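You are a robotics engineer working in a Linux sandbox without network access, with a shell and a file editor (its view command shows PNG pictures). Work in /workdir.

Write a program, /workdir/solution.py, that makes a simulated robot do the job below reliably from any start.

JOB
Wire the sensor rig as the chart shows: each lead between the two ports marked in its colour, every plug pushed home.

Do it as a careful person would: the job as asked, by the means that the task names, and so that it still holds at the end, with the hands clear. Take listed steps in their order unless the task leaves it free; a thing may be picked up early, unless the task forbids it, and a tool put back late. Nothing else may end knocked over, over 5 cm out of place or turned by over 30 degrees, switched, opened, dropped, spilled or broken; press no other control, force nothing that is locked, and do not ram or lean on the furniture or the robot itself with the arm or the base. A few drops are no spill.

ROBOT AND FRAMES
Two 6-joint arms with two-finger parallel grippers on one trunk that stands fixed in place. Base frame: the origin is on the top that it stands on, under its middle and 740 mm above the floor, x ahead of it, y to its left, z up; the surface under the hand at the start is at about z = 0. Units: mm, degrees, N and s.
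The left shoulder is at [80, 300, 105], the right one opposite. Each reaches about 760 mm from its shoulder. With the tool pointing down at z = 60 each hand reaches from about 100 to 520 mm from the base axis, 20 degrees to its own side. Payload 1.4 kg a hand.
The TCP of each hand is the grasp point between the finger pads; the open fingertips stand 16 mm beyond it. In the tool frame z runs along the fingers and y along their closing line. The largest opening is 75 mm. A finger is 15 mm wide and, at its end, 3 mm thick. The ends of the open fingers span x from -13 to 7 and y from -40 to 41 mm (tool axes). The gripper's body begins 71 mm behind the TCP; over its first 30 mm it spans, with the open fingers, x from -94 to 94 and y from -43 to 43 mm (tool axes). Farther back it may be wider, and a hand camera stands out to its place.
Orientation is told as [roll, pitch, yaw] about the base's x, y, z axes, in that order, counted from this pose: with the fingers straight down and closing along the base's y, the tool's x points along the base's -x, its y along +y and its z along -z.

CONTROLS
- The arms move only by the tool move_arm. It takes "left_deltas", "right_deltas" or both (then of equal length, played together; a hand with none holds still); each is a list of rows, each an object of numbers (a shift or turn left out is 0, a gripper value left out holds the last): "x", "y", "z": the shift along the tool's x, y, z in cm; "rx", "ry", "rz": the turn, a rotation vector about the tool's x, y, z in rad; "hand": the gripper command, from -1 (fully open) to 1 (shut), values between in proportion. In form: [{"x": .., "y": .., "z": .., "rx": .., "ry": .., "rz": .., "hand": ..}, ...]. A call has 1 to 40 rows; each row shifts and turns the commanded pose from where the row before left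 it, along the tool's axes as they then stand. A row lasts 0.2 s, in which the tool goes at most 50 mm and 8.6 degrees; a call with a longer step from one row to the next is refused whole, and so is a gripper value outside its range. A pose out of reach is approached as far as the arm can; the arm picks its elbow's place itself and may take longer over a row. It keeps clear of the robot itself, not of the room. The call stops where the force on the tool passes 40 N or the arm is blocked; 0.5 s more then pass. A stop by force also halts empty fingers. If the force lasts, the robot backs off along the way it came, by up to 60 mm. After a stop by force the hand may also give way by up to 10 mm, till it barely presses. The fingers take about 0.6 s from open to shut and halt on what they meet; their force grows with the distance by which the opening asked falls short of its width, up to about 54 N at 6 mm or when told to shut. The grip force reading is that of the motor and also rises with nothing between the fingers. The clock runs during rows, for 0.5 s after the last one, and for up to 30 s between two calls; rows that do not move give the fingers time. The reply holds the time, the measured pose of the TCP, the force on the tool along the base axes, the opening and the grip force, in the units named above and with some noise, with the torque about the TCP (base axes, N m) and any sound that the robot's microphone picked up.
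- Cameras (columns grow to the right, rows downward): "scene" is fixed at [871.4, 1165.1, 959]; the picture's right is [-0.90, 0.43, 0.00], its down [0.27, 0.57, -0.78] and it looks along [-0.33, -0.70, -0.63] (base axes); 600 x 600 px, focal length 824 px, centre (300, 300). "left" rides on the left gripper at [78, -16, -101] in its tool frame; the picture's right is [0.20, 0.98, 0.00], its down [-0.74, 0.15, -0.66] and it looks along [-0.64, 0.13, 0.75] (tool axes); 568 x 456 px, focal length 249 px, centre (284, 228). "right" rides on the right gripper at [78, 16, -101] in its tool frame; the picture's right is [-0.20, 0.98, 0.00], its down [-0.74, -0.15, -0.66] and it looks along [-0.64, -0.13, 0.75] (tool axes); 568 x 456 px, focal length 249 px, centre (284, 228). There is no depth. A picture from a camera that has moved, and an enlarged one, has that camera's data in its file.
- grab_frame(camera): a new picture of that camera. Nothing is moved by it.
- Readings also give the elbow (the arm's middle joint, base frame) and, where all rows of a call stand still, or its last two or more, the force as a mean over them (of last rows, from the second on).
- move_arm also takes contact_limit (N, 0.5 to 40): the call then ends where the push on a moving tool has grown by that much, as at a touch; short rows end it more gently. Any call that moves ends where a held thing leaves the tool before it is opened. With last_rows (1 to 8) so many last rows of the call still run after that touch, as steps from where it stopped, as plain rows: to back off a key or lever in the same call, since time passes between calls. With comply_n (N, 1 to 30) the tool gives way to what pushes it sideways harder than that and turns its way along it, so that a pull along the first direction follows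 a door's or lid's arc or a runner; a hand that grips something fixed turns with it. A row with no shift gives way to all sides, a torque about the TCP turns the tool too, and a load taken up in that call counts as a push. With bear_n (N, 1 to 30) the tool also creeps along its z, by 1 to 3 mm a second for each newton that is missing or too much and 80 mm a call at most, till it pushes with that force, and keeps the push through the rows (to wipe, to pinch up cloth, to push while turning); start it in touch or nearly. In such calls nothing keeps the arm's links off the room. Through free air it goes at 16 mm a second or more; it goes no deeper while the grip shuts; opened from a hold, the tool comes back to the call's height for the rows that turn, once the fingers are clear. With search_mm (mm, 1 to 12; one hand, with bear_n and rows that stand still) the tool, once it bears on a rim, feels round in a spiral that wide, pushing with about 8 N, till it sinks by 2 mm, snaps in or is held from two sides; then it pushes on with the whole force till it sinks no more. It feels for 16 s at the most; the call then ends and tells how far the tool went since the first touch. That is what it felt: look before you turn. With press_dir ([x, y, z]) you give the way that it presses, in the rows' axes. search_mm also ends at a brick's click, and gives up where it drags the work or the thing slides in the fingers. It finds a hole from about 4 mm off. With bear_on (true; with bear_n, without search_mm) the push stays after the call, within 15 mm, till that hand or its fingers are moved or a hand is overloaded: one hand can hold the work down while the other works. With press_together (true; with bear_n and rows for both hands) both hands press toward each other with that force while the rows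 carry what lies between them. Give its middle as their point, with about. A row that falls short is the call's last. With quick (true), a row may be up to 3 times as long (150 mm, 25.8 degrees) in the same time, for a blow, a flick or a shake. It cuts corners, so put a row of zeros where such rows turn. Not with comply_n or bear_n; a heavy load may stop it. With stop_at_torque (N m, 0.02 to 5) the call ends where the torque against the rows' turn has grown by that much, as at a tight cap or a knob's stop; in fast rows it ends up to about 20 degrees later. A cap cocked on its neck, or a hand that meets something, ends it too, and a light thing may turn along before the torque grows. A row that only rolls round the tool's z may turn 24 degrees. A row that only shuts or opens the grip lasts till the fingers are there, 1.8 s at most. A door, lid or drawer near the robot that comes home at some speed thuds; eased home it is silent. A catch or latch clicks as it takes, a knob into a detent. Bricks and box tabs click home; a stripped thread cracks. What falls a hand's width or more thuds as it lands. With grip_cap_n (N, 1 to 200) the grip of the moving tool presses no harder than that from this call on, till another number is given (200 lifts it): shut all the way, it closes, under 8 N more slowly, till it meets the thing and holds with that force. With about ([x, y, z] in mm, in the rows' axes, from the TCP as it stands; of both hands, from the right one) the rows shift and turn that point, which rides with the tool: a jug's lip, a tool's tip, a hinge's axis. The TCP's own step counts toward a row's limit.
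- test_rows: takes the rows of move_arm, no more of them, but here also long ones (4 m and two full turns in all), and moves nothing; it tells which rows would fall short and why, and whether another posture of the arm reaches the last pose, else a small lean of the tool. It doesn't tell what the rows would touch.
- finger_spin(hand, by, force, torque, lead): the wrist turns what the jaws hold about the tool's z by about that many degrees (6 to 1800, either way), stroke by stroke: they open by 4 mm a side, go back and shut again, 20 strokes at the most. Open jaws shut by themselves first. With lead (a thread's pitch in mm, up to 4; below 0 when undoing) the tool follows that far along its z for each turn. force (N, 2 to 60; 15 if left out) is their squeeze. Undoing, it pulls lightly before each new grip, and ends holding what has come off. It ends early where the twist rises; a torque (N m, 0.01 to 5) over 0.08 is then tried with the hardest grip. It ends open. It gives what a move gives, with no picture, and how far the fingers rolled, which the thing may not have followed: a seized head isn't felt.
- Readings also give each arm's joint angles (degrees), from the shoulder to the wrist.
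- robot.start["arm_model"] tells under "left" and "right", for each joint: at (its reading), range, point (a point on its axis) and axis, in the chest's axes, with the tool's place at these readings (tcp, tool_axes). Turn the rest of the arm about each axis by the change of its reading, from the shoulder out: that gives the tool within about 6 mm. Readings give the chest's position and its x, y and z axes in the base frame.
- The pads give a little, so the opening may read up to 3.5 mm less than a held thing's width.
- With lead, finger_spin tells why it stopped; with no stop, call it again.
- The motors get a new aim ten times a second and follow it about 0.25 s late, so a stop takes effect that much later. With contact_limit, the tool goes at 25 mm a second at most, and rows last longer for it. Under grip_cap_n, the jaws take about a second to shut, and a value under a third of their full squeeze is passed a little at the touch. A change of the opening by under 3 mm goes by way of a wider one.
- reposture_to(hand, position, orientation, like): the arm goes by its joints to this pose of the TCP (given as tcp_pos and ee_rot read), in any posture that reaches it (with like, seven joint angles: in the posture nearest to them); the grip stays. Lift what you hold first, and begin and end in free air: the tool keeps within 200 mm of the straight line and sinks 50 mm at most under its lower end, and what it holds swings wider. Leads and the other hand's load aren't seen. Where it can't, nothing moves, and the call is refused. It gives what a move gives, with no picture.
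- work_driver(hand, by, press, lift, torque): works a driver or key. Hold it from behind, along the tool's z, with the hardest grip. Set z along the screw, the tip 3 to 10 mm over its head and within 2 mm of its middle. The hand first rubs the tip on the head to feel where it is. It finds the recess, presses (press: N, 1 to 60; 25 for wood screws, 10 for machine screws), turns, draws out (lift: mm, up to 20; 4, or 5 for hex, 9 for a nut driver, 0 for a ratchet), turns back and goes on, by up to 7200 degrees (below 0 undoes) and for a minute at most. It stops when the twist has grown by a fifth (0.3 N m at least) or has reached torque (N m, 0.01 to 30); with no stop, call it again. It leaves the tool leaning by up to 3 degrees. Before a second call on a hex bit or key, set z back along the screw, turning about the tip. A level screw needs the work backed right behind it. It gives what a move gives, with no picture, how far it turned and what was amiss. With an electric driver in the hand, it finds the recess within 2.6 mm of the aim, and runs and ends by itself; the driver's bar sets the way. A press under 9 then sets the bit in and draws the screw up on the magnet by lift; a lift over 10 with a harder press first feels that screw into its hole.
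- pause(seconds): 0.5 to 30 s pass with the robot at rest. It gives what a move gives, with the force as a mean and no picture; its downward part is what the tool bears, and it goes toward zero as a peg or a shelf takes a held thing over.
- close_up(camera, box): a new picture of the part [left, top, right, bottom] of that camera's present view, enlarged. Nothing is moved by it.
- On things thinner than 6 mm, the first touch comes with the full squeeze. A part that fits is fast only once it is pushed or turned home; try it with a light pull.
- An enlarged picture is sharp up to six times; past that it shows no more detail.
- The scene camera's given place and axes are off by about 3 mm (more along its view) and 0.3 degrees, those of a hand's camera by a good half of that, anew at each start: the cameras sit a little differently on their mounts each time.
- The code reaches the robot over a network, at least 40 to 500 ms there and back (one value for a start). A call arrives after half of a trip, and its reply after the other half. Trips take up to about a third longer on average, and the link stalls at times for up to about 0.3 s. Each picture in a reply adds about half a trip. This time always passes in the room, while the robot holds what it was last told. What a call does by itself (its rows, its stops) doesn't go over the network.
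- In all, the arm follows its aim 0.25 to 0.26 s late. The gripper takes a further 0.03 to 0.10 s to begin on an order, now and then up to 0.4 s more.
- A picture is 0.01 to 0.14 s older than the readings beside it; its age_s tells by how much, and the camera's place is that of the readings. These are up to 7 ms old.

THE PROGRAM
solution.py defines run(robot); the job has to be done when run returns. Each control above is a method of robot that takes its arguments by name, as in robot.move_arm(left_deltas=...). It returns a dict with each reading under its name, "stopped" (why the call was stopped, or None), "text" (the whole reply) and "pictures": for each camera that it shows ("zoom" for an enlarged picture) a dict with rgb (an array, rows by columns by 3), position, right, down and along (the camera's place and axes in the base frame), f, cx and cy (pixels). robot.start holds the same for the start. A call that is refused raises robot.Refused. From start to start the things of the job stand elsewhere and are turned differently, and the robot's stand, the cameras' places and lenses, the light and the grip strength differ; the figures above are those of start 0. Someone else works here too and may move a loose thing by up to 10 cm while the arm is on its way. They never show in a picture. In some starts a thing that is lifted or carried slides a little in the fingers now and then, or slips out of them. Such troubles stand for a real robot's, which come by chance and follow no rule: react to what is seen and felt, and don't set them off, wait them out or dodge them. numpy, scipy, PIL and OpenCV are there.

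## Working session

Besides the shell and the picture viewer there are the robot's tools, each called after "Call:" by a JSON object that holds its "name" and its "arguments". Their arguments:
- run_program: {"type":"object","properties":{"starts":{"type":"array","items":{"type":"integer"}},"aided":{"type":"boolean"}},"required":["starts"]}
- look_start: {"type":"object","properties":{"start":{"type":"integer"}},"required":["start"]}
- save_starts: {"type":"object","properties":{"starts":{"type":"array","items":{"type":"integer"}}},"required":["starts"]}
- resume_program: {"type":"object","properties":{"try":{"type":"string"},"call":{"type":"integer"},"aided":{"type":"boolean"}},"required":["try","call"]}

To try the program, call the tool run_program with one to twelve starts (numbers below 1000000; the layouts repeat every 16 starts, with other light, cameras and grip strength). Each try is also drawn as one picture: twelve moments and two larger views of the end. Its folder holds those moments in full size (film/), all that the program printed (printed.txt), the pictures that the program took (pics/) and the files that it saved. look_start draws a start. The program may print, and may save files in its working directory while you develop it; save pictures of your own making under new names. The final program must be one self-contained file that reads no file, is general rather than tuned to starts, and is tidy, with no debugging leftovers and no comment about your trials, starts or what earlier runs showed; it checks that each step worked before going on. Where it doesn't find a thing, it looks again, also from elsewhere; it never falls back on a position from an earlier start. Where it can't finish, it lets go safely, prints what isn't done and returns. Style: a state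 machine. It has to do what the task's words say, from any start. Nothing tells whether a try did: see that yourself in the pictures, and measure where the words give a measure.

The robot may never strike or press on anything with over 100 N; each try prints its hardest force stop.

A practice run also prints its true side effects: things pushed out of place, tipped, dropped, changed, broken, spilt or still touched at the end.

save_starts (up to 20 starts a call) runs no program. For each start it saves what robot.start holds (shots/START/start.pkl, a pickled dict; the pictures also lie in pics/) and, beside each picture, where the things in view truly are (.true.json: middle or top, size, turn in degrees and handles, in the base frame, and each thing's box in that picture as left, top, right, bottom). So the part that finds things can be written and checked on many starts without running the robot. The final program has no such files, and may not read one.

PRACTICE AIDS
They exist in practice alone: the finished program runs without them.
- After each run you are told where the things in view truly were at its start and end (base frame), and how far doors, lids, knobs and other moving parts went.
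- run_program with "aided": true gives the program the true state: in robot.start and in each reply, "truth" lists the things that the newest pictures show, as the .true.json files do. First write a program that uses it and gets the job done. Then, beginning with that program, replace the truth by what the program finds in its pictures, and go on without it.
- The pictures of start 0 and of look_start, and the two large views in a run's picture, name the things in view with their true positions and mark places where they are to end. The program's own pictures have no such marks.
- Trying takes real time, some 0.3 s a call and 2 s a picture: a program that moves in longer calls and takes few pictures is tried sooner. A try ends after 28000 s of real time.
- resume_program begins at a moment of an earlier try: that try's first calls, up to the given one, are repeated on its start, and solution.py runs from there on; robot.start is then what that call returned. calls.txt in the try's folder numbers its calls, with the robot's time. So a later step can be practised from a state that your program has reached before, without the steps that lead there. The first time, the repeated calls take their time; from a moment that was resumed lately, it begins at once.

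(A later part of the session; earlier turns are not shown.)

```bash
cd /workdir; cat src/6_job.py
```

```text
# -------------------------------------------------------------------- the job

CARRY_HEIGHT = 150.0
FIRM, LIGHT = 60.0, 1.0
TURN_TORQUE = 65.0
UPRIGHT = (-8.0, 33.0)
# The joint angles through which the right arm is put away.
PARKING = [(25, -20, 105, 75, 90, 0), (25, -35, 85, 15, 90, 0), (25, -18, 45, -10, 90, 0)]
# Places to look at, in turn, for a plug that the scene camera doesn't show.
SEARCH_PLACES = np.array([(-260, -90, 0), (-270, 60, 0), (250, -90, 0), (260, 60, 0), (-90, -170, 0),
                          (60, -150, 0), (-70, 20, 0), (80, 20, 0), (-420, -20, 0), (400, 20, 0),
                          (-260, -240, 0)], float)
# Views of the rig for the calibration: (x of the aim, slew, tilt).
CALIBRATION_VIEWS = [(90, -60, -25), (100, -15, 5), (60, 55, -10), (-70, 70, -25), (-110, 20, 0), (-60, -45, -10)]
# Each try at a port: the side from which the tip sweeps cables away first, and a shift toward the camera.
APPROACHES = [(None, 0.0), (90, 0.0), (-90, 3.0), (180, -3.0), (0, 0.0)]
SEATING_FORCE = 24.0


class Job:
    """The state machine: each state is a method that returns the next state."""

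    def __init__(self, robot):
        self.robot, self.sounds = robot, []
        self.arm = Arm(robot, "left", self.sounds)
        self.eyes = Eyes(robot, self.arm)
        self.room = Room(self.arm)
        self.wiring = {}
        self.colour = self.port = self.plug = self.held = self.hint = None
        self.setbacks, self.refused, self.blockings, self.misses = {}, {}, 0, 0

    def run(self):
        state = self.prepare
        while state is not None:
            state = self.step(state)

    def step(self, state):
        try:
            return state()
        except Blocked:
            self.blockings += 1
            return self.back_off if self.blockings < 40 else self.give_up

    # helpers

    @property
    def kind(self):
        return PORT_KINDS[self.port]

    @property
    def tether(self):
        """Where the lead's other end is plugged in, if it is."""
        ports = [port for port in self.wiring[self.colour] if port in self.room.standing]
        return PORTS[ports[0]] if ports else None

    def heard(self, sound):
        return any(sound in words for words in self.sounds)

    def open_ports(self):
        return [(colour, port) for colour, ports in self.wiring.items()
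                for port in ports if port not in self.room.standing]

    def setback(self, state):
        """Go on with `state`, unless this lead has used up its tries for now."""
        self.setbacks[self.colour] = self.setbacks.get(self.colour, 0) + 1
        return state if self.setbacks[self.colour] % 12 else self.put_aside

    def go(self, T, height=CARRY_HEIGHT, **options):
        self.arm.trim = np.zeros(3)
        self.arm.follow(self.room.route(T, height), **options)

    def visit(self, target, **wishes):
        pose = self.room.viewpoint(np.asarray(target, float), **wishes)
        if pose is not None:
            self.go(pose, min(CARRY_HEIGHT, pose[2, 3]), rest=1)
        return pose is not None

    def paint(self, view):
        """Where the lead's paint shows; UNSURE where the chart or the rig could mislead."""
        mask = paint_map(view.rgb, self.colour)
        sheet = corners(np.array([[*-CHART_HALF - 6, 0], [*CHART_HALF + 6, 1]]))
        others = [apply(self.room.chart, sheet)]
        if self.colour == "red":
            others.append(corners(AMPLIFIER + [[-3], [3]]))
        for port, colour in self.room.standing.items():
            if colour == self.colour:
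                others.append(PORTS[port] + corners(np.array([(-11, -11, -2), (11, 11, BODY + SLEEVE)])))
        for points in others:
            mask[hull_mask(view, points) & (mask > 0)] = UNSURE
        return mask

    def holding(self):
        kind = self.kind
        return kind.thickness - 3.5 < self.arm.opening < kind.width + 3.0

    def see_held(self, spread, ahead=0.0):
        """Measure how the plug sits in the hand; returns the view, or None if the plug isn't there."""
        if not self.holding():
            return None
        aim = apply(self.arm.tool() @ self.held, [(self.kind.tip + ahead) / 2 - 8, 0, 0])
        view = self.eyes.look_at(self.arm.side, aim, 30 + (self.kind.tip + ahead) / 2)
        fit = fit_held_plug(view, paint_map(view.rgb, self.colour, 10), self.kind, self.arm.tool(),
                            self.held, np.array(spread))
        if fit.quality < 0.4:
            return None
        self.held = fit.pose
        return view

    def next_for_held(self):
        """The state that suits the way the plug sits in the hand."""
        angle = plug_angle(self.held)
        if UPRIGHT[0] < angle < UPRIGHT[1]:
            return self.line_up
        return self.turn if 0 < angle < 102 else self.lay_down

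    # states: getting to know the place

    def prepare(self):
        """Stretch the right arm straight up, out of the way."""
        spare = Arm(self.robot, "right", self.sounds)
        stops = np.vstack([spare.chain.start, PARKING])
        try:
            spare.follow([q for start, end in zip(stops, stops[1:]) for q in np.linspace(start, end, 14)[1:]])
        except Blocked:
            print("The right arm could not be parked.")
        return self.find_rig

    def find_rig(self):
        arm = self.arm
        for (out, tilt), facing in product(((220, -10), (190, -6), (300, -18)), (-35.0, -55.0, -10.0, 25.0)):
            T = frame(tool_axes(facing + 180, tilt), arm.foot() + out * heading(facing) + 180 * UP)
            up = arm.raised(arm.tool(), CARRY_HEIGHT)
            arm.follow([up] + arm.swing(up, arm.joints(T), CARRY_HEIGHT), rest=1, opening=FULL_OPENING)
            view = self.eyes.look(arm.side)
            for rig in rig_guesses(view):
                rough = view.moved(invert(rig) @ view.pose)
                pixels = find_ports(rough, 22.0)
                if len(pixels) >= 4:
                    pixels = find_ports(refit_camera(rough, pixels), 6.0)
                if len(pixels) >= 7:
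                    arm.anchor(invert(rig))
                    arm.learn(view, pixels)
                    return self.calibrate
        print("Not done: the rig was not found.")
        return None

    def calibrate(self):
        """Look at the ports from several postures, to learn where the hand truly is."""
        for x, slew, tilt in CALIBRATION_VIEWS:
            if self.visit((x, 0, TOP), distance=190, slew=slew, tilt=tilt):
                view = self.eyes.look(self.arm.side)
                pixels = find_ports(view, 16.0)
                if len(pixels) >= 4:
                    pixels = find_ports(refit_camera(view, pixels), 3.0)
                if len(pixels) >= 5:
                    self.arm.learn(view, pixels)
        if len(self.arm.sightings) < 30:
            print("Not done: the rig's ports were not seen well enough.")
            return None
        return self.study_chart

    def study_chart(self):
        self.visit(SEARCH_PLACES[-1])
        view = self.eyes.look_at("scene", np.zeros(3), 190)
        pixels = find_ports(view, 20.0)
        if len(pixels) >= 5:
            self.eyes.scene_pose = refit_camera(view, pixels, 6.0).pose
        for slew in (None, -30, 0, -60, 30, -15):
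            middle = (chart_pose(CHART_GUESS) if self.room.chart is None else self.room.chart)[:3, 3]
            if slew is None or self.visit(middle, distance=380, slew=slew, tilt=-65):
                view = self.eyes.look_at("scene" if slew is None else self.arm.side, middle, 330)
                sheet = find_chart(view)
                if sheet is not None:
                    self.room.chart, self.wiring = sheet, read_chart(view, sheet) or {}
                if self.wiring:
                    return self.choose
        print("Not done: the chart could not be read.")
        return None

    # states: one plug

    def choose(self):
        """Take up the next open port: a lead's second end first, then lead by lead."""
        todo = [(colour, port) for colour, port in self.open_ports() if self.setbacks.get(colour, 0) < 36]
        if not todo:
            return self.finish
        self.colour, self.port = min(todo, key=lambda entry: (
            self.setbacks.get(entry[0], 0) // 12,
            not any(port in self.room.standing for port in self.wiring[entry[0]]),
            ORDER.index(entry[0])))
        self.refused = {"grasp": [], "wall": [], "place": []}
        return self.search

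    def loose_plugs(self, camera, view):
        """Each loose plug of the lead's colour that the view shows, measured in an enlarged view."""
        spots = thick_spots(view, self.paint(view), self.kind)
        spots = [spot for spot in spots if box_distance(spot, PLATE) < 380 and spot[1] < 330]
        if self.hint is not None:
            spots.sort(key=lambda spot: np.linalg.norm(spot - self.hint) > 60)
        for spot in spots[:4]:
            close = self.eyes.look_at(camera, spot, 50)
            fit = fit_loose_plug(close, self.paint(close), self.kind, spot)
            if fit.quality > 0.5:
                yield fit.pose

    def views_for_search(self):
        hint = self.hint if self.hint is not None else self.tether
        if self.hint is not None and self.visit(self.hint):
            yield self.arm.side, self.eyes.look(self.arm.side)
        yield "scene", self.eyes.look_at("scene", np.array([0.0, -40.0, 0.0]), 370)
        hint = PORTS[self.wiring[self.colour]].mean(0) if hint is None else hint
        for place in sorted(SEARCH_PLACES, key=lambda place: np.linalg.norm(place - hint)):
            if self.visit(place):
                yield self.arm.side, self.eyes.look(self.arm.side)

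    def search(self):
        for camera, view in self.views_for_search():
            best = None
            for plug in self.loose_plugs(camera, view):
                grasp = self.room.grasp(plug, self.kind, self.refused["grasp"])
                if grasp is not None and (best is None or grasp.cost < best[0]):
                    best = grasp.cost, plug
                if best is not None and (grasp is not None and grasp.usable or self.tether is not None):
                    break
            if best is not None:
                self.plug, self.hint = best[1], None
                if self.tether is None:
                    self.port = min(self.wiring[self.colour],
                                    key=lambda port: np.linalg.norm(PORTS[port] - self.plug[:3, 3]))
                return self.pick
        return self.put_aside

    def pick(self):
        arm, kind = self.arm, self.kind
        grasp = self.room.grasp(self.plug, kind, self.refused["grasp"])
        if grasp is None:
            return self.setback(self.search)
        self.hint = self.plug[:3, 3]
        for _ in range(3):
            near = np.linalg.norm(self.hint - arm.tool()[:3, 3]) < 90
            self.go(grasp.above, grasp.above[2, 3] + 25 if near else CARRY_HEIGHT, rest=1, opening=grasp.opening)
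            view = self.eyes.look_at(arm.side, self.plug[:3, 3], 48)
            fit = fit_loose_plug(view, self.paint(view), kind, self.plug[:3, 3])
            previous, grasp = grasp, fit.quality > 0.45 and self.room.grasp(fit.pose, kind, self.refused["grasp"])
            if not grasp:
                return self.setback(self.search)
            self.plug = fit.pose
            distance, angle = separation(previous.pose, grasp.pose)
            if distance < 25 and angle < 25:
                break
        self.refused["grasp"].append(grasp.pose)
        path = arm.straight(arm.goal, between(grasp.above, grasp.pose, [0.5])[0])
        arm.follow(path + arm.straight(path[-1], grasp.pose, 8.0), rest=1, opening=grasp.opening)
        arm.settle(1.5, 1)
        held = invert(arm.tool()) @ self.plug
        arm.grip(0.0, FIRM)
        if self.holding():
            self.held, self.misses = self.squared(held), 0
            arm.line(grasp.above, 25.0, rest=1)
            if self.see_held((1.5, 2, 1, 1)) is not None:
                self.refused["grasp"].pop()
                self.hint = None
                return self.next_for_held()
            arm.line(shifted(grasp.pose, 5 * UP), 25.0)
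        self.held = None
        arm.grip(grasp.opening)
        arm.line(grasp.above)
        return self.setback(self.search)

    def squared(self, held):
        """The plug's pose once the pads have lined it up between them."""
        across = self.kind is USB and self.arm.opening < (USB.width + USB.thickness) / 2 - 1
        return frame(euler("YX", plug_angle(held) - 90, 90 * across), held[:3, 3] * [1, 0, 1])

    def lay_down(self):
        """Lay the plug where it can be taken with the camera's side toward its tip."""
        arm = self.arm
        pose = self.room.lay_down(self.held, self.kind, self.tether, self.refused["place"])
        if pose is not None:
            self.hint = (pose @ self.held)[:3, 3]
            self.refused["place"].append(self.hint)
            low = np.linalg.norm(self.hint - arm.tool()[:3, 3]) < 300 and self.hint[0] * arm.tool()[0, 3] > 175 ** 2
            self.go(shifted(pose, 15 * UP), 70.0 if low else CARRY_HEIGHT)
            arm.line(pose, 8.0)
        plug = arm.tool() @ self.held
        self.plug, self.held = frame(euler("Z", azimuth(plug[:3, 0])), plug[:3, 3] * [1, 1, 0] + 6 * UP), None
        arm.grip(self.kind.width + 14)
        arm.line(shifted(arm.tool(arm.goal), 50 * UP))
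        return self.setback(self.pick)

    def turn(self):
        """Push the plug's tip against a wall in a light grip, so that it swings toward upright."""
        arm, angle = self.arm, plug_angle(self.held)
        stroke = self.room.stroke(self.held, self.kind, self.tether, self.refused["wall"])
        if stroke is None:
            return self.lay_down
        start = shifted(stroke.poses[0], -RUN_UP * stroke.push)
        way = (start - arm.tool())[:3, 3]
        if np.linalg.norm(way) < 45:
            arm.line(start, 20.0)
        else:
            self.go(start, start[2, 3] + 25 if way @ stroke.push > -5 else 120.0)
        arm.settle(2.5)
        if not self.holding():
            return self.lost
        arm.grip(0.0, LIGHT)
        lever, path = np.linalg.norm(stroke.tip - stroke.pivot), list(arm.joints(stroke.poses))
        leans = [arm.leaning(q, TURN_TORQUE / lever * stroke.push, stroke.tip) for q in path]
        arm.follow([path[0]] + path, 6.0, rest=1, lean=np.array([0 * leans[0]] + leans))
        arm.grip(0.0, FIRM)
        gap = (stroke.contact - apply(arm.tool(), stroke.pivot)) @ stroke.push
        turned = np.degrees(np.arcsin(np.clip(gap / lever, 0.2, 1)) - np.arcsin(arm.tool()[2, 0]))
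        self.held = placed(euler("Y", min(turned - angle, 0)), stroke.pivot, stroke.pivot) @ self.held
        arm.line(shifted(stroke.poses[-1], 5 * UP + (stroke.poses[0] - stroke.poses[-1])[:3, 3] * [1, 1, 0]), 20.0, rest=1)
        if self.see_held((14, 4, 4, 1)) is None:
            return self.lost
        if plug_angle(self.held) < angle - 12:
            return self.next_for_held()
        self.refused["wall"].append(stroke.site)
        return self.setback(self.next_for_held())

    def lost(self):
        """The plug has left the grip, or sits in it so that it can't be made out."""
        if self.arm.opening > 2.0:
            return self.lay_down
        self.hint, self.held = self.arm.tool()[:3, 3] * [1, 1, 0], None
        self.arm.grip(30.0, FIRM)
        return self.setback(self.search)

    def line_up(self):
        """Hold the plug upright over its port, and correct its place by what the hand camera sees."""
        arm, kind, port = self.arm, self.kind, self.port
        home = self.room.seating(self.held, kind, port)
        if home is None or self.misses >= len(APPROACHES) or self.misses and overhang(self.held) < 8:
            return self.setback(self.lay_down)
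        hover = shifted(home, (kind.tip + 10) * UP)
        if separation(arm.tool(), hover)[0] < 40 + kind.tip and self.misses:
            arm.line(hover, 20.0, rest=1)
        else:
            self.go(hover, hover[2, 3] + 45, rest=1)
        view = self.see_held((5, 3, 2, 0.7), 16)
        if view is None:
            return self.lost
        if not UPRIGHT[0] - 5 < plug_angle(self.held) < UPRIGHT[1] + 5:
            return self.setback(self.next_for_held())
        home = self.room.seating(self.held, kind, port)
        if home is None or overhang(self.held) < 2:
            return self.setback(self.lay_down)
        for place, likeness in port_sightings(view, port, 6.0)[:1]:
            sight, offset = unit(place - view.pose[:3, 3]), place - PORTS[port]
            home = shifted(home, (offset - sight * (offset @ sight)) * (likeness > 0.6))
        side, ahead = APPROACHES[self.misses]
        facing = azimuth(home[:3, 0])
        over = shifted(home, (kind.tip + 3) * UP + ahead * heading(facing))
        stops = [] if side is None else [shifted(over, out * heading(facing + side) + up * UP)
                                         for out, up in ((14, 6), (14, -1), (-7, -1))]
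        path = [arm.goal]
        for stop in stops + [over]:
            path += arm.straight(path[-1], stop, 8.0)
        arm.follow(path[1:], 8.0)
        arm.settle(1.0)
        return self.push

    def push(self):
        """Feel the plug into the port and press until it snaps home."""
        arm = self.arm

        def inside():
            return apply(arm.tool() @ self.held, tip_of(self.kind))[2] < TOP - 4.5

        self.sounds.clear()
        if not arm.seek(SEATING_FORCE, 5.0):
            arm.press(12.0 if inside() and not self.heard("snap") else 1.0)
        if inside() and not self.heard("snap"):
            arm.press(SEATING_FORCE + 4)
        if self.heard("snap") and not self.heard("pop"):
            return self.release
        self.misses += 1
        arm.line(shifted(arm.tool(), (self.kind.tip + 10) * UP), 15.0)
        return self.line_up

    def release(self):
        arm = self.arm
        arm.grip(arm.opening + 14)
        arm.line(shifted(arm.tool(arm.goal), 70 * UP), 30.0)
        self.room.standing[self.port] = self.colour
        self.held = self.hint = None
        return self.choose

    def back_off(self):
        """Get clear after a stop, and take the work up again."""
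        arm = self.arm
        try:
            arm.line(shifted(arm.tool(), 40 * UP), 20.0)
            arm.follow(arm.straight(arm.goal, arm.tool(arm.raised(arm.tool(), 120.0, 400.0))))
        except Blocked:
            arm.reposture(arm.tool(arm.raised(frame(tool_axes(self.room.inward(arm.tool()[:3, 3]), -15.0),
                                                    arm.tool()[:3, 3]), CARRY_HEIGHT, 300.0)))
        if not self.wiring:
            return self.find_rig if not arm.sightings else self.study_chart
        if self.held is None:
            arm.grip(30.0, FIRM)
            return self.setback(self.search)
        arm.grip(0.0, FIRM)
        return self.lost if self.see_held((20, 7, 6, 1)) is None else self.setback(self.next_for_held())

    def put_aside(self):
        """Leave this lead for now, with the hand empty."""
        self.setbacks[self.colour] = (self.setbacks.get(self.colour, 0) + 11) // 12 * 12 or 12
        if self.held is not None:
            self.lay_down()
        self.hint = None
        return self.choose

    def finish(self):
        self.visit(SEARCH_PLACES[-1])
        return self.report

    def give_up(self):
        try:
            self.arm.grip(FULL_OPENING / 2)
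        except Blocked:
            print("The hand could not be opened.")
        return self.report

    def report(self):
        for colour, port in self.open_ports():
            print(f"Not done: the {colour} plug is not home in port {port + 1}.")
        return None


ORDER = ["red", "green", "yellow", "orange", "blue", "purple"]


def run(robot):
    Job(robot).run()
```

```bash
cd /workdir; cat src/4_arm.py src/5_plan.py
```

```text
# -------------------------------------------------------------------- the arm

class Chain:
    """One arm's kinematics in the base frame, as its motors read it."""

    def __init__(self, model, chest):
        joints = [i for i, (low, high) in enumerate(model["range"]) if high > low]
        self.low, self.high = np.array(model["range"])[joints].T
        self.axes = unit(np.array(model["axis"])[joints])
        self.points = np.array(model["point"])[joints] + chest
        self.home = frame(Rotation.from_matrix(np.array(model["tool_axes"]).T).as_matrix(),
                          np.add(model["tcp"], chest))
        self.start = np.array(model["at"])[joints]
        self.home, self.axes, self.points = self.unfold(-self.start)
        self.wrist = np.array([self.points[5, 0], self.points[0, 1], self.points[5, 2]])

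    def unfold(self, q):
        """The tool's pose, and each joint's axis and a point on it."""
        q = np.asarray(q, float)
        T, axes, points = frame(p=np.zeros(q.shape[:-1] + (3,))), [], []
        for i, (axis, point) in enumerate(zip(self.axes, self.points)):
            axes.append(T[..., :3, :3] @ axis)
            points.append(T[..., :3, :3] @ point + T[..., :3, 3])
            R = Rotation.from_rotvec(q[..., i, None] * axis, degrees=True).as_matrix()
            T = T @ placed(R, point, point)
        return T @ self.home, np.stack(axes, -2), np.stack(points, -2)

    def forward(self, q):
        return self.unfold(q)[0]

    def inverse(self, T):
        """The left arm's joint angles for the pose; one that is too far gives a straight elbow."""
        moved = T @ invert(self.home)
        wrist = moved[..., :3, :3] @ self.wrist + moved[..., :3, 3] - self.points[0]
        swing = -azimuth(wrist)
        M = euler("Z", swing) @ moved[..., :3, :3]
        pitch = np.arctan2(-M[..., 0, 1], -M[..., 2, 1])
        shoulder, upper, fore, hand = np.diff([*self.points[:4], self.wrist], axis=0) @ [1j, 0, 1]
        span = wrist[..., 2] + 1j * np.hypot(wrist[..., 0], wrist[..., 1]) - shoulder - hand * np.exp(1j * pitch)
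        cosine = (abs(span) ** 2 - abs(upper) ** 2 - abs(fore) ** 2) / (2 * abs(upper * fore))
        elbow = np.arccos(np.clip(cosine, -1, 1)) - np.angle(fore / upper)
        lift = np.angle(span / (upper + fore * np.exp(1j * elbow)))
        rest = [lift, elbow, pitch - lift - elbow, np.arccos(np.clip(M[..., 1, 1], -1, 1)),
                np.arctan2(-M[..., 1, 0], M[..., 1, 2])]
        return wrap(np.stack([swing, *np.degrees(rest)], -1))

    def slack(self, q):
        """How far the joints are from their limits, and the elbow from being straight or folded."""
        elbow = np.minimum(q[..., 2] - STRAIGHT_ELBOW, FOLDED_ELBOW - q[..., 2])
        return np.minimum(np.minimum(q - self.low, self.high - q).min(-1), elbow)

    def within(self, q, margin=0.5):
        return np.clip(q, self.low + margin, self.high - margin)


STRAIGHT_ELBOW, FOLDED_ELBOW = 32.0, 141.0
JOINT_STIFFNESS = np.array([80.0, 80.0, 80.0, 10.0, 10.0, 10.0])
ROW_STEP, ROW_TURN, MAX_ROWS = 45.0, 8.2, 40
FULL_OPENING = 75.0
TOOL_DOWN = np.diag([-1.0, 1.0, -1.0])
LENS = np.array([78.0, -16.0, -101.0])
# How far the calibration may stray: the stand's pose, the joints' zeros, the camera's mount.
CALIBRATION_SPREAD = np.array([30, 30, 8, 1.2, 1.2, 10] + [1.2] * 5 + [2.0] + [1.5] * 3 + [0.25] * 3)


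class Blocked(Exception):
    """The arm was stopped, or could not go where it was sent."""


class Arm:
    """An arm that is moved in the rig's frame, as far as it has been calibrated to it."""

    def __init__(self, robot, side, sounds):
        self.robot, self.side, self.sounds = robot, side, sounds
        self.chain = Chain(robot.start["arm_model"][side], np.array(robot.start["chest position"]))
        self.note(robot.start)
        self.aim, self.goal, self.trim = self.read, self.q, np.zeros(3)
        self.mount = frame((invert(self.read) @ camera_pose(robot.start["pictures"][side]))[:3, :3], LENS)
        self.anchor(np.eye(4))

    # calibration

    def anchor(self, stand):
        """Start a calibration from this guess of the base frame's pose."""
        self.stand, self.errors, self.sightings = stand, np.zeros(len(CALIBRATION_SPREAD)), []

    def base(self, errors=None):
        return nudge((self.errors if errors is None else errors)[:6]) @ self.stand

    def tool(self, q=None, errors=None):
        errors = self.errors if errors is None else errors
        return self.base(errors) @ self.chain.forward((self.q if q is None else q) + errors[6:12])

    def lens(self, errors=None):
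        """The hand camera's pose in the tool's frame."""
        return self.mount @ nudge((self.errors if errors is None else errors)[12:])

    def learn(self, view, pixels):
        """Refit the calibration with ports that the hand camera sees from here."""
        self.sightings += [(self.q, PORTS[port], (pixel - view.centre) / view.focal)
                           for port, pixel in pixels.items()]
        q, ports, bearings = (np.array(column) for column in zip(*self.sightings))

        def misses(errors):
            cameras = self.tool(q, errors) @ self.lens(errors)
            local = np.einsum("nij,ni->nj", cameras[:, :3, :3], ports - cameras[:, :3, 3])
            return np.r_[(local[:, :2] - bearings * local[:, 2:]).ravel(), errors / CALIBRATION_SPREAD]

        self.errors = least_squares(misses, self.errors, loss="soft_l1", f_scale=1.5, ftol=1e-4).x

    def joints(self, T):
        return self.chain.inverse(invert(self.base()) @ T) - self.errors[6:12]

    def foot(self):
        return apply(self.base(), self.chain.points[0]) * [1, 1, 0]

    # motion

    def note(self, reply):
        rpy = reply[self.side + "_ee_rot"]
        self.read = frame(euler("xyz", *rpy) @ TOOL_DOWN, reply[self.side + "_tcp_pos"])
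        self.q = self.chain.inverse(self.read)
        self.opening = reply[self.side + "_opening"]

    def call(self, control, **arguments):
        """Use one of the robot's controls and note its reply."""
        try:
            reply = getattr(self.robot, control)(**arguments)
        except self.robot.Refused as refusal:
            raise Blocked from refusal
        self.note(reply)
        self.sounds.append(str(reply.get("heard", "")))
        blocked = reply["stopped"] or any("out of reach" in key for key in reply)
        if blocked or control == "reposture_to":
            self.aim, self.goal, self.trim = self.read, self.q, np.zeros(3)
        if blocked:
            raise Blocked

    def play(self, rows, **options):
        for first in range(0, len(rows), MAX_ROWS):
            self.call("move_arm", **{self.side + "_deltas": rows[first:first + MAX_ROWS]}, **options)

    def reposture(self, T):
        """Let the robot find its own way to the pose."""
        q = self.chain.within(self.joints(T))
        T = self.chain.forward(q)
        angles = Rotation.from_matrix(T[:3, :3] @ TOOL_DOWN).as_euler("xyz", degrees=True)
        self.call("reposture_to", hand=self.side, position=T[:3, 3].tolist(), orientation=angles.tolist(),
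                  like=np.insert(q, 2, 0.0).tolist())

    def follow(self, path, step=ROW_STEP, rest=0, lean=0.0, opening=None):
        """Go through these joint angles, with the commands beyond them by `lean`."""
        rows, last = [], self.aim
        for pose in shifted(self.chain.forward(self.chain.within(np.array(path) + lean)), self.trim):
            distance, angle = separation(last, pose)
            count = int(max(distance / step, angle / ROW_TURN)) + 1
            for part in between(last, pose, np.arange(1, count + 1) / count):
                change = invert(last) @ part
                values = np.r_[change[:3, 3] / 10, turn_vector(change[:3, :3])]
                rows.append(dict(zip(("x", "y", "z", "rx", "ry", "rz"), values.tolist())))
                last = part
        if opening is not None:
            rows[0]["hand"] = self.hand_value(opening)
        self.aim, self.goal = last, path[-1]
        self.play(rows + [{"x": 0.0}] * rest)

    def leaning(self, q, force, point):
        """What the soft joints' commands must add for a tool's point to press with this force."""
        T, axes, points = self.chain.unfold(q)
        levers = np.cross(axes, apply(T, point) - points) / 1000
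        return np.degrees(levers @ (self.base()[:3, :3].T @ force) / JOINT_STIFFNESS)

    def straight(self, start, T, step=ROW_STEP):
        distance, angle = separation(self.tool(start), T)
        count = int(max(distance / (0.95 * step), angle / (0.95 * ROW_TURN))) + 1
        poses = between(self.tool(start), T, np.arange(1, count + 1) / count)
        return list(self.chain.within(self.joints(poses)))

    def line(self, T, step=ROW_STEP, **options):
        self.follow(self.straight(self.goal, T, step), step, **options)

    def swing(self, start, end, height):
        """A way by the joints that keeps the tool above `height`."""
        fine = self.chain.forward(start + np.linspace(0, 1, 21)[:, None] * (end - start))
        distances, angles = np.array([separation(a, b) for a, b in zip(fine, fine[1:])]).T
        work = np.r_[0, np.cumsum(np.maximum(distances / ROW_STEP, angles / ROW_TURN) + 1e-6)]
        count = int(work[-1] / 0.92) + 1
        shares = np.interp(np.arange(1, count + 1) / count * work[-1], work, np.linspace(0, 1, 21))
        poses = self.tool(start + shares[:, None] * (end - start))
        floor = min(height, self.tool(start)[2, 3], self.tool(end)[2, 3])
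        poses[:, 2, 3] = np.maximum(poses[:, 2, 3], floor)
        return list(self.chain.within(self.joints(poses)))

    def raised(self, T, height, reach=1000.0):
        """Joint angles for the pose lifted to `height`, drawn in to `reach` or as far as the arm needs."""
        inward = (self.foot() - T[:3, 3]) * [1, 1, 0]
        insets = np.arange(0, 200, 10)[:, None] + max(np.linalg.norm(inward) - reach, 0)
        q = self.joints(shifted(T, max(height - T[2, 3], 0) * UP + insets * unit(inward)))
        return self.chain.within(q[np.argmax(q[:, 2] > STRAIGHT_ELBOW + 2)], 2.0)

    def settle(self, tolerance, tries=2):
        """Work off what the soft joints lack of their goal."""
        for _ in range(tries):
            lack = (self.chain.forward(self.goal) - self.read)[:3, 3]
            if np.linalg.norm(lack) < tolerance:
                break
            if np.linalg.norm(lack) < 8.0:
                self.trim = np.clip(self.trim + 0.7 * lack, -6.0, 6.0)
            self.follow([self.goal])

    def seek(self, force, width):
        """Feel round for the hole under the held thing and push it in; True if that came to an end."""
        try:
            self.play([{"x": 0.0}], bear_n=force, search_mm=width, press_dir=(-self.tool()[2, :3]).tolist())
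        except Blocked:
            return True
        return False

    def press(self, growth):
        """Push down until the force has grown by this much; the push ends with the stop."""
        try:
            self.play([dict(zip("xyz", (-0.4 * self.tool()[2, :3]).tolist()))] * 16, contact_limit=growth)
        except Blocked:
            return
        self.aim, self.goal = shifted(self.read, -50 * UP), self.q
        self.line(shifted(self.tool(), 30 * UP))
        self.reposture(self.tool())

    @staticmethod
    def hand_value(opening):
        return float(np.clip(1 - 2 * opening / FULL_OPENING, -1, 1))

    def grip(self, opening, cap=None):
        options = {} if cap is None else {"grip_cap_n": cap}
        self.play([{"hand": self.hand_value(opening)}], **options)


class Eyes:
    """The scene camera and the working hand's camera."""

    def __init__(self, robot, arm):
        self.robot, self.arm = robot, arm
        self.first = {name: robot.start["pictures"][name] for name in ("scene", arm.side)}
        self.gains = {name: white_balance(picture["rgb"]) for name, picture in self.first.items()}
        self.scene_pose = None

    def view_of(self, camera, picture):
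        if camera == "scene":
            pose = self.arm.base() @ camera_pose(picture) if self.scene_pose is None else self.scene_pose
        else:
            self.arm.q = self.arm.chain.inverse(camera_pose(picture) @ invert(self.arm.mount))
            pose = self.arm.tool() @ self.arm.lens()
        rgb = cv2.transform(np.asarray(picture["rgb"]), np.diag(self.gains[camera]))
        return View(rgb, pose, picture["f"], (picture["cx"] - 0.5, picture["cy"] - 0.5))

    def field(self, camera):
        """What the camera covers from where it is now, without taking a picture."""
        picture = self.first[camera]
        if camera == "scene":
            return self.view_of(camera, picture)
        return View(picture["rgb"], self.arm.tool() @ self.arm.lens(), picture["f"],
                    (picture["cx"] - 0.5, picture["cy"] - 0.5))

    def look(self, camera):
        return self.view_of(camera, self.robot.grab_frame(camera=camera)["pictures"][camera])

    def look_at(self, camera, point, radius):
        """An enlarged view of what lies within `radius` of the point."""
        field = self.field(camera)
        share = np.clip(2 * radius * field.scale(point) / field.size.min(), 1 / 6, 1)
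        size = np.round(share * field.size)
        corner = np.clip(np.round(field.project(point) - size / 2), 0, field.size - size)
        reply = self.robot.close_up(camera=camera, box=[*corner.tolist(), *(corner + size).tolist()])
        return self.view_of(camera, reply["pictures"]["zoom"])


# ------------------------------------------------------------------- planning

Grasp = namedtuple("Grasp", "pose above opening cost usable")
Stroke = namedtuple("Stroke", "site poses pivot tip contact push")

CABLE_REACH = 310.0
GRASP_TILT, GRASP_SLIDE = 5.0, -6.0
# The plug's lean from upright before and after a push against a wall, and the tool's highest tilt.
FIRST_LEAN, LAST_LEAN, LAST_TILT = 50.0, 17.0, 0.0
RUN_UP = 10.0
# Side walls of the rig that a plug can be turned against: (x, y, azimuth into the wall).
WALLS = [(-153, -78, 0), (153, -78, 180), (-153, -66, 0), (153, -66, 180),
         (-149, 72, 0), (149, 72, 180), (-108, -33, -90), (0, -33, -90), (108, -33, -90)]


def hand_spheres(opening):
    """The hand, its camera and the wrist as spheres (x, y, z, radius) in the tool's frame."""
    finger = np.array([(-11.5, 14.5, 1.5), (-3, 14.5, 1.5), (5.5, 14.5, 1.5), (4.5, 6, 3), (-5, 6, 3),
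                       (-19, 6, 3), (3, -5, 5), (-13, -5, 5), (-31, -4, 4), (1, -20, 8), (-22, -20, 8),
                       (-50, -19, 6), (-2, -42, 12), (-36, -42, 12), (-69, -36, 8), (-88, -52, 10)])
    spheres = [(x, side * (opening / 2 + r), z, r) for side in (-1, 1) for x, z, r in finger]
    spheres += [(x, y, -78, 22) for x in (-72, -44, -16) for y in (-22, 22)]
    return np.array(spheres + [(*LENS, 21), (40, -10, -112, 10), (-44, 0, -120, 35), (-44, 0, -166, 62)])


class Room:
    """What stands round the arm, and the plans that keep clear of it."""

    def __init__(self, arm):
        self.arm = arm
        self.chart = None
        self.standing = {}

    def columns(self):
        """Upright things as (foot, radius, height): the robot's own parts, and plugs in ports."""
        foot = self.arm.foot()
        post = apply(self.arm.base(), [0, 0, 0])
        own = [(foot, 72.0, 120.0), (foot, 48.0, 170.0), (post, 54.0, 75.0), (post, 30.0, 900.0),
               (2 * post - foot, 85.0, 900.0)]
        return own + [(PORTS[port], PORT_KINDS[port].width / 2, TOP + BODY + SLEEVE + 4)
                      for port in self.standing]

    def distance(self, points):
        distances = [points[..., 2]] + [box_distance(points, block) for block in BLOCKS]
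        for foot, radius, height in self.columns():
            aside, over = np.linalg.norm((points - foot)[..., :2], axis=-1) - radius, points[..., 2] - height
            distances.append(np.where(over > 0, np.hypot(np.maximum(aside, 0), over), aside))
        if self.chart is None:
            distances.append(190.0 - points[..., 1])
        else:
            sheet = np.array([[*-CHART_HALF, -120], [*CHART_HALF, 4]])
            distances.append(box_distance(apply(invert(self.chart), points), sheet))
        return np.min(distances, 0)

    def clearance(self, T, opening):
        """The gap between the hand, at each of these poses, and everything else."""
        spheres = hand_spheres(opening)
        centres = np.einsum("...ij,mj->...mi", T[..., :3, :3], spheres[:, :3]) + T[..., None, :3, 3]
        return (self.distance(centres) - spheres[:, 3]).min(-1)

    def slack(self, T):
        return self.arm.chain.slack(self.arm.joints(T))

    def route(self, T, height):
        """Joint angles up to `height`, across and down to the pose; drawn in where room is short."""
        arm, ways = self.arm, []
        for reach in (1000.0, 420.0, 340.0):
            up, over = arm.raised(arm.tool(arm.goal), height, reach), arm.raised(T, height, reach)
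            across = arm.swing(up, over, height)
            ways.append((min(self.clearance(arm.tool(np.array(across)), arm.opening).min(), 12) + reach / 500,
                         arm.straight(arm.goal, arm.tool(up)) + across + arm.straight(over, T)))
        return max(ways, key=lambda way: way[0])[1]

    def inward(self, place):
        return azimuth(self.arm.foot() - place)

    def viewpoint(self, target, distance=230.0, slew=0.0, tilt=None, lowest=125.0):
        """A pose from which the hand camera sees the target, clear of the fingers."""
        slews, tilts, distances = np.array(list(product(
            range(-90, 91, 15), range(-70, 31, 5), range(150, 460, 20))), float).T
        R = tool_axes(self.inward(target) + slews, tilts)
        sight = R @ unit([-0.32, 0.065, 1.0])
        poses = frame(R, target - distances[:, None] * sight - R @ LENS)
        slant = np.degrees(np.arccos(-sight[:, 2])) / 4 if tilt is None else abs(tilts - tilt)
        costs = slant + abs(distances - distance) / 8 + abs(slews - slew) / 3
        usable = np.nonzero((self.slack(poses) > 3) & (poses[:, 2, 3] > lowest))[0]
        usable = usable[np.argsort(costs[usable])][:400]
        clear = usable[self.clearance(poses[usable], FULL_OPENING) > 15]
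        return poses[clear[0]] if len(clear) else None

    def grasp(self, plug, kind, refused=()):
        """The best way to take a lying plug; it is `usable` if the plug can be turned from it."""
        flips, skews, tilts, rolls, slides = np.array(list(product(
            (0, 180), (0, 12, -12, 24, -24, 36, -36), range(-45, 26, 5),
            (0, 10, -10, 20, -20), (0, -5, 5))), float).T
        axis = plug[:3, 0]
        level = euler("ZY", azimuth(axis), -np.degrees(np.arcsin(axis[2])))
        width, roll = kind.width, 0.0
        if kind is USB:
            roll = np.degrees(np.arctan2(plug[:3, 1] @ level[:, 2], plug[:3, 1] @ level[:, 1]))
            on_edge = abs(wrap(2 * roll)) > 100
            width, roll = kind.thickness if on_edge else kind.width, wrap(2 * (roll + 90 * on_edge)) / 2
        R = level @ euler("X", rolls) @ tool_axes(flips + skews, tilts)
        poses = placed(R, PINCH, plug[:3, 3] + (GRASP_SLIDE + slides[:, None]) * axis)
        underside = (kind.thickness + kind.width - width) / 2
        depth = (level[:, 2] @ R) @ (FINGERTIP - PINCH).T
        sink = np.maximum(depth.min(1) + underside + 0.5, -6) * np.cos(np.radians(rolls)) ** 2
        poses = shifted(poses, -sink[:, None] * level[:, 2])
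        lift = unit(UP - R[:, :, 1] * R[:, 2:, 1])
        aboves = shifted(poses, 35 * lift)
        usable = (flips == 0) & (tilts >= -5) & (abs(rolls - roll) < 15)
        costs = (0.4 * abs(tilts - GRASP_TILT) + 0.9 * abs(skews) + 0.8 * abs(rolls - roll) + 1.5 * abs(slides)
                 + 30 * ~usable + 10 * (flips > 0))
        for pose in refused:
            costs += 40 * (np.sum(R * pose[:3, :3], (1, 2)) > 2.9)
        reachable = np.nonzero((self.slack(poses) > 2.5) & (self.slack(aboves) > 0))[0]
        best = None
        for chunk in np.array_split(reachable[np.argsort(costs[reachable])], len(reachable) // 200 + 1):
            if not len(chunk) or best is not None and best.cost < costs[chunk[0]]:
                break
            for gap in (8.0, 4.5):
                room = np.min([self.clearance(shifted(poses[chunk], up * lift[chunk]), width + 2 * gap)
                               for up in (7, 20, 35)], 0)
                total = costs[chunk] + 2 * (8 - gap) + 5 * np.maximum(5 - room, 0) + 1000 * (room < 0.5)
                i = chunk[np.argmin(total)]
                if total.min() < (1000 if best is None else best.cost):
                    best = Grasp(poses[i], aboves[i], width + 2 * gap, total.min(), bool(usable[i]))
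        return best

    def stroke(self, held, kind, tether, refused):
        """A push against a wall that swings the held plug toward the fingers' direction."""
        axis, angle = held[:3, 0], plug_angle(held)
        pivot = held[:3, 3] + axis * np.clip((PINCH - held[:3, 3]) @ axis, -13, 13)
        tip = apply(held, tip_of(kind))
        lever = np.linalg.norm(tip - pivot)
        sites, skews, first_leans, heights = np.array(list(product(
            range(len(WALLS)), (0, 12, -12, 24, -24), (FIRST_LEAN, FIRST_LEAN - 8, FIRST_LEAN + 6), (18, 22, 26)))).T
        sites = sites.astype(int)
        xs, ys, intos = np.array(WALLS, float)[sites].T
        tilts = np.clip(first_leans - angle, -44, LAST_TILT)
        leans = np.radians(np.linspace(angle + tilts, LAST_LEAN, 5))[..., None]
        contacts = np.stack([xs, ys, heights], -1) - heading(intos) * (kind.rim[0] / 2 - 1)
        places = contacts + lever * (np.cos(leans) * UP - np.sin(leans) * heading(intos + skews))
        poses = placed(tool_axes(intos + skews, tilts), pivot, places)
        start = shifted(poses[0], -RUN_UP * heading(intos))
        room = self.clearance(np.array([start, poses[0], poses[2]]), self.arm.opening).min(0)
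        costs = (np.linalg.norm(places[0] - self.arm.tool()[:3, 3], axis=-1) / 12 + 0.4 * abs(skews)
                 + 0.8 * abs(first_leans - FIRST_LEAN) + heights + 3 * np.maximum(7 - room, 0)
                 + 6 * np.sum(sites[:, None] == refused, -1) + 30 * (intos == -90) + 6 * (ys > 0)
                 + 1000 * ((room < 0) | (np.minimum(self.slack(poses).min(0), self.slack(start)) < 2)))
        if tether is not None:
            costs += np.maximum(np.linalg.norm(places[0] - tether, axis=-1) - CABLE_REACH + 40, 0)
        i = np.argmin(costs)
        return Stroke(sites[i], poses[:, i], pivot, tip, contacts[i], heading(intos[i])) if costs[i] < 1000 else None

    def seating(self, held, kind, port):
        """The tool's pose that puts the held plug home in the port with the least twist, or None."""
        spins = np.arange(0, 360, 180.0 if kind is USB else 7.5)
        poses = np.array([seated(port, spin) for spin in spins]) @ invert(held)
        room = self.clearance(shifted(poses, 4 * UP), self.arm.opening + 10)
        slack = np.minimum(self.slack(poses), self.slack(shifted(poses, (kind.tip + 15) * UP)))
        twists = wrap(azimuth(poses[:, :3, 0]) - azimuth(self.arm.tool(self.arm.goal)[:3, 0]))
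        costs = (abs(twists) / 8 + 2 * np.maximum(10 - room, 0) + np.maximum(10 - slack, 0)
                 + 1000 * ((slack < 1) | (room < -2)))
        return poses[np.argmin(costs)] if costs.min() < 1000 else None

    def lay_down(self, held, kind, tether, refused):
        """A pose that lays the held plug on free table, where it can be taken well."""
        here = self.arm.tool() @ held
        xs, ys, slews = np.array(list(product(range(-380, 381, 20), range(-260, 121, 20),
                                              range(-60, 61, 20))), float).T
        places = np.stack([xs, ys, np.full_like(xs, kind.thickness / 2 + 3)], -1)
        facings = self.inward(places) + slews
        angle = plug_angle(held)
        R = tool_axes(facings + 180 * (angle < 0), np.clip(np.sign(angle) * 90 - angle, -45, 25))
        poses = placed(R, held[:3, 3], places)
        lowest = poses[:, 2:3, :3] @ np.vstack([FINGERTIP, *(apply(held, part) for part in PARTS[kind])]).T
        poses = shifted(poses, (1 - lowest.min(-1) - poses[:, 2:3, 3]) * UP)
        retakes = [placed(tool_axes(facings + slip, 8.0), PINCH, places) for slip in (-25, 25)]
        ways = places - here[:3, 3]
        costs = (np.linalg.norm(ways, axis=1) / 10 + abs(wrap(facings - azimuth(here[:3, 0]))) / 5
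                 + abs(wrap(facings - azimuth(ways))) / 10 + abs(slews) / 10)
        for place in refused:
            costs += 30 * (np.linalg.norm(places - place, axis=1) < 50)
        if tether is not None:
            costs += np.maximum(np.linalg.norm(places - tether, axis=1) - CABLE_REACH + 40, 0)
        good = (self.slack(poses) > 3) & (self.slack(retakes[0]) > 4) & (self.slack(retakes[1]) > 4)
        good &= (box_distance(places, PLATE) > 45) & (self.distance(places + 60 * UP) > 55)
        for i in np.nonzero(good)[0][np.argsort(costs[good])][:200]:
            if min(self.clearance(shifted(T[i], 12 * UP), 30.0) for T in (poses, *retakes)) > 6:
                return poses[i]
        return None
```

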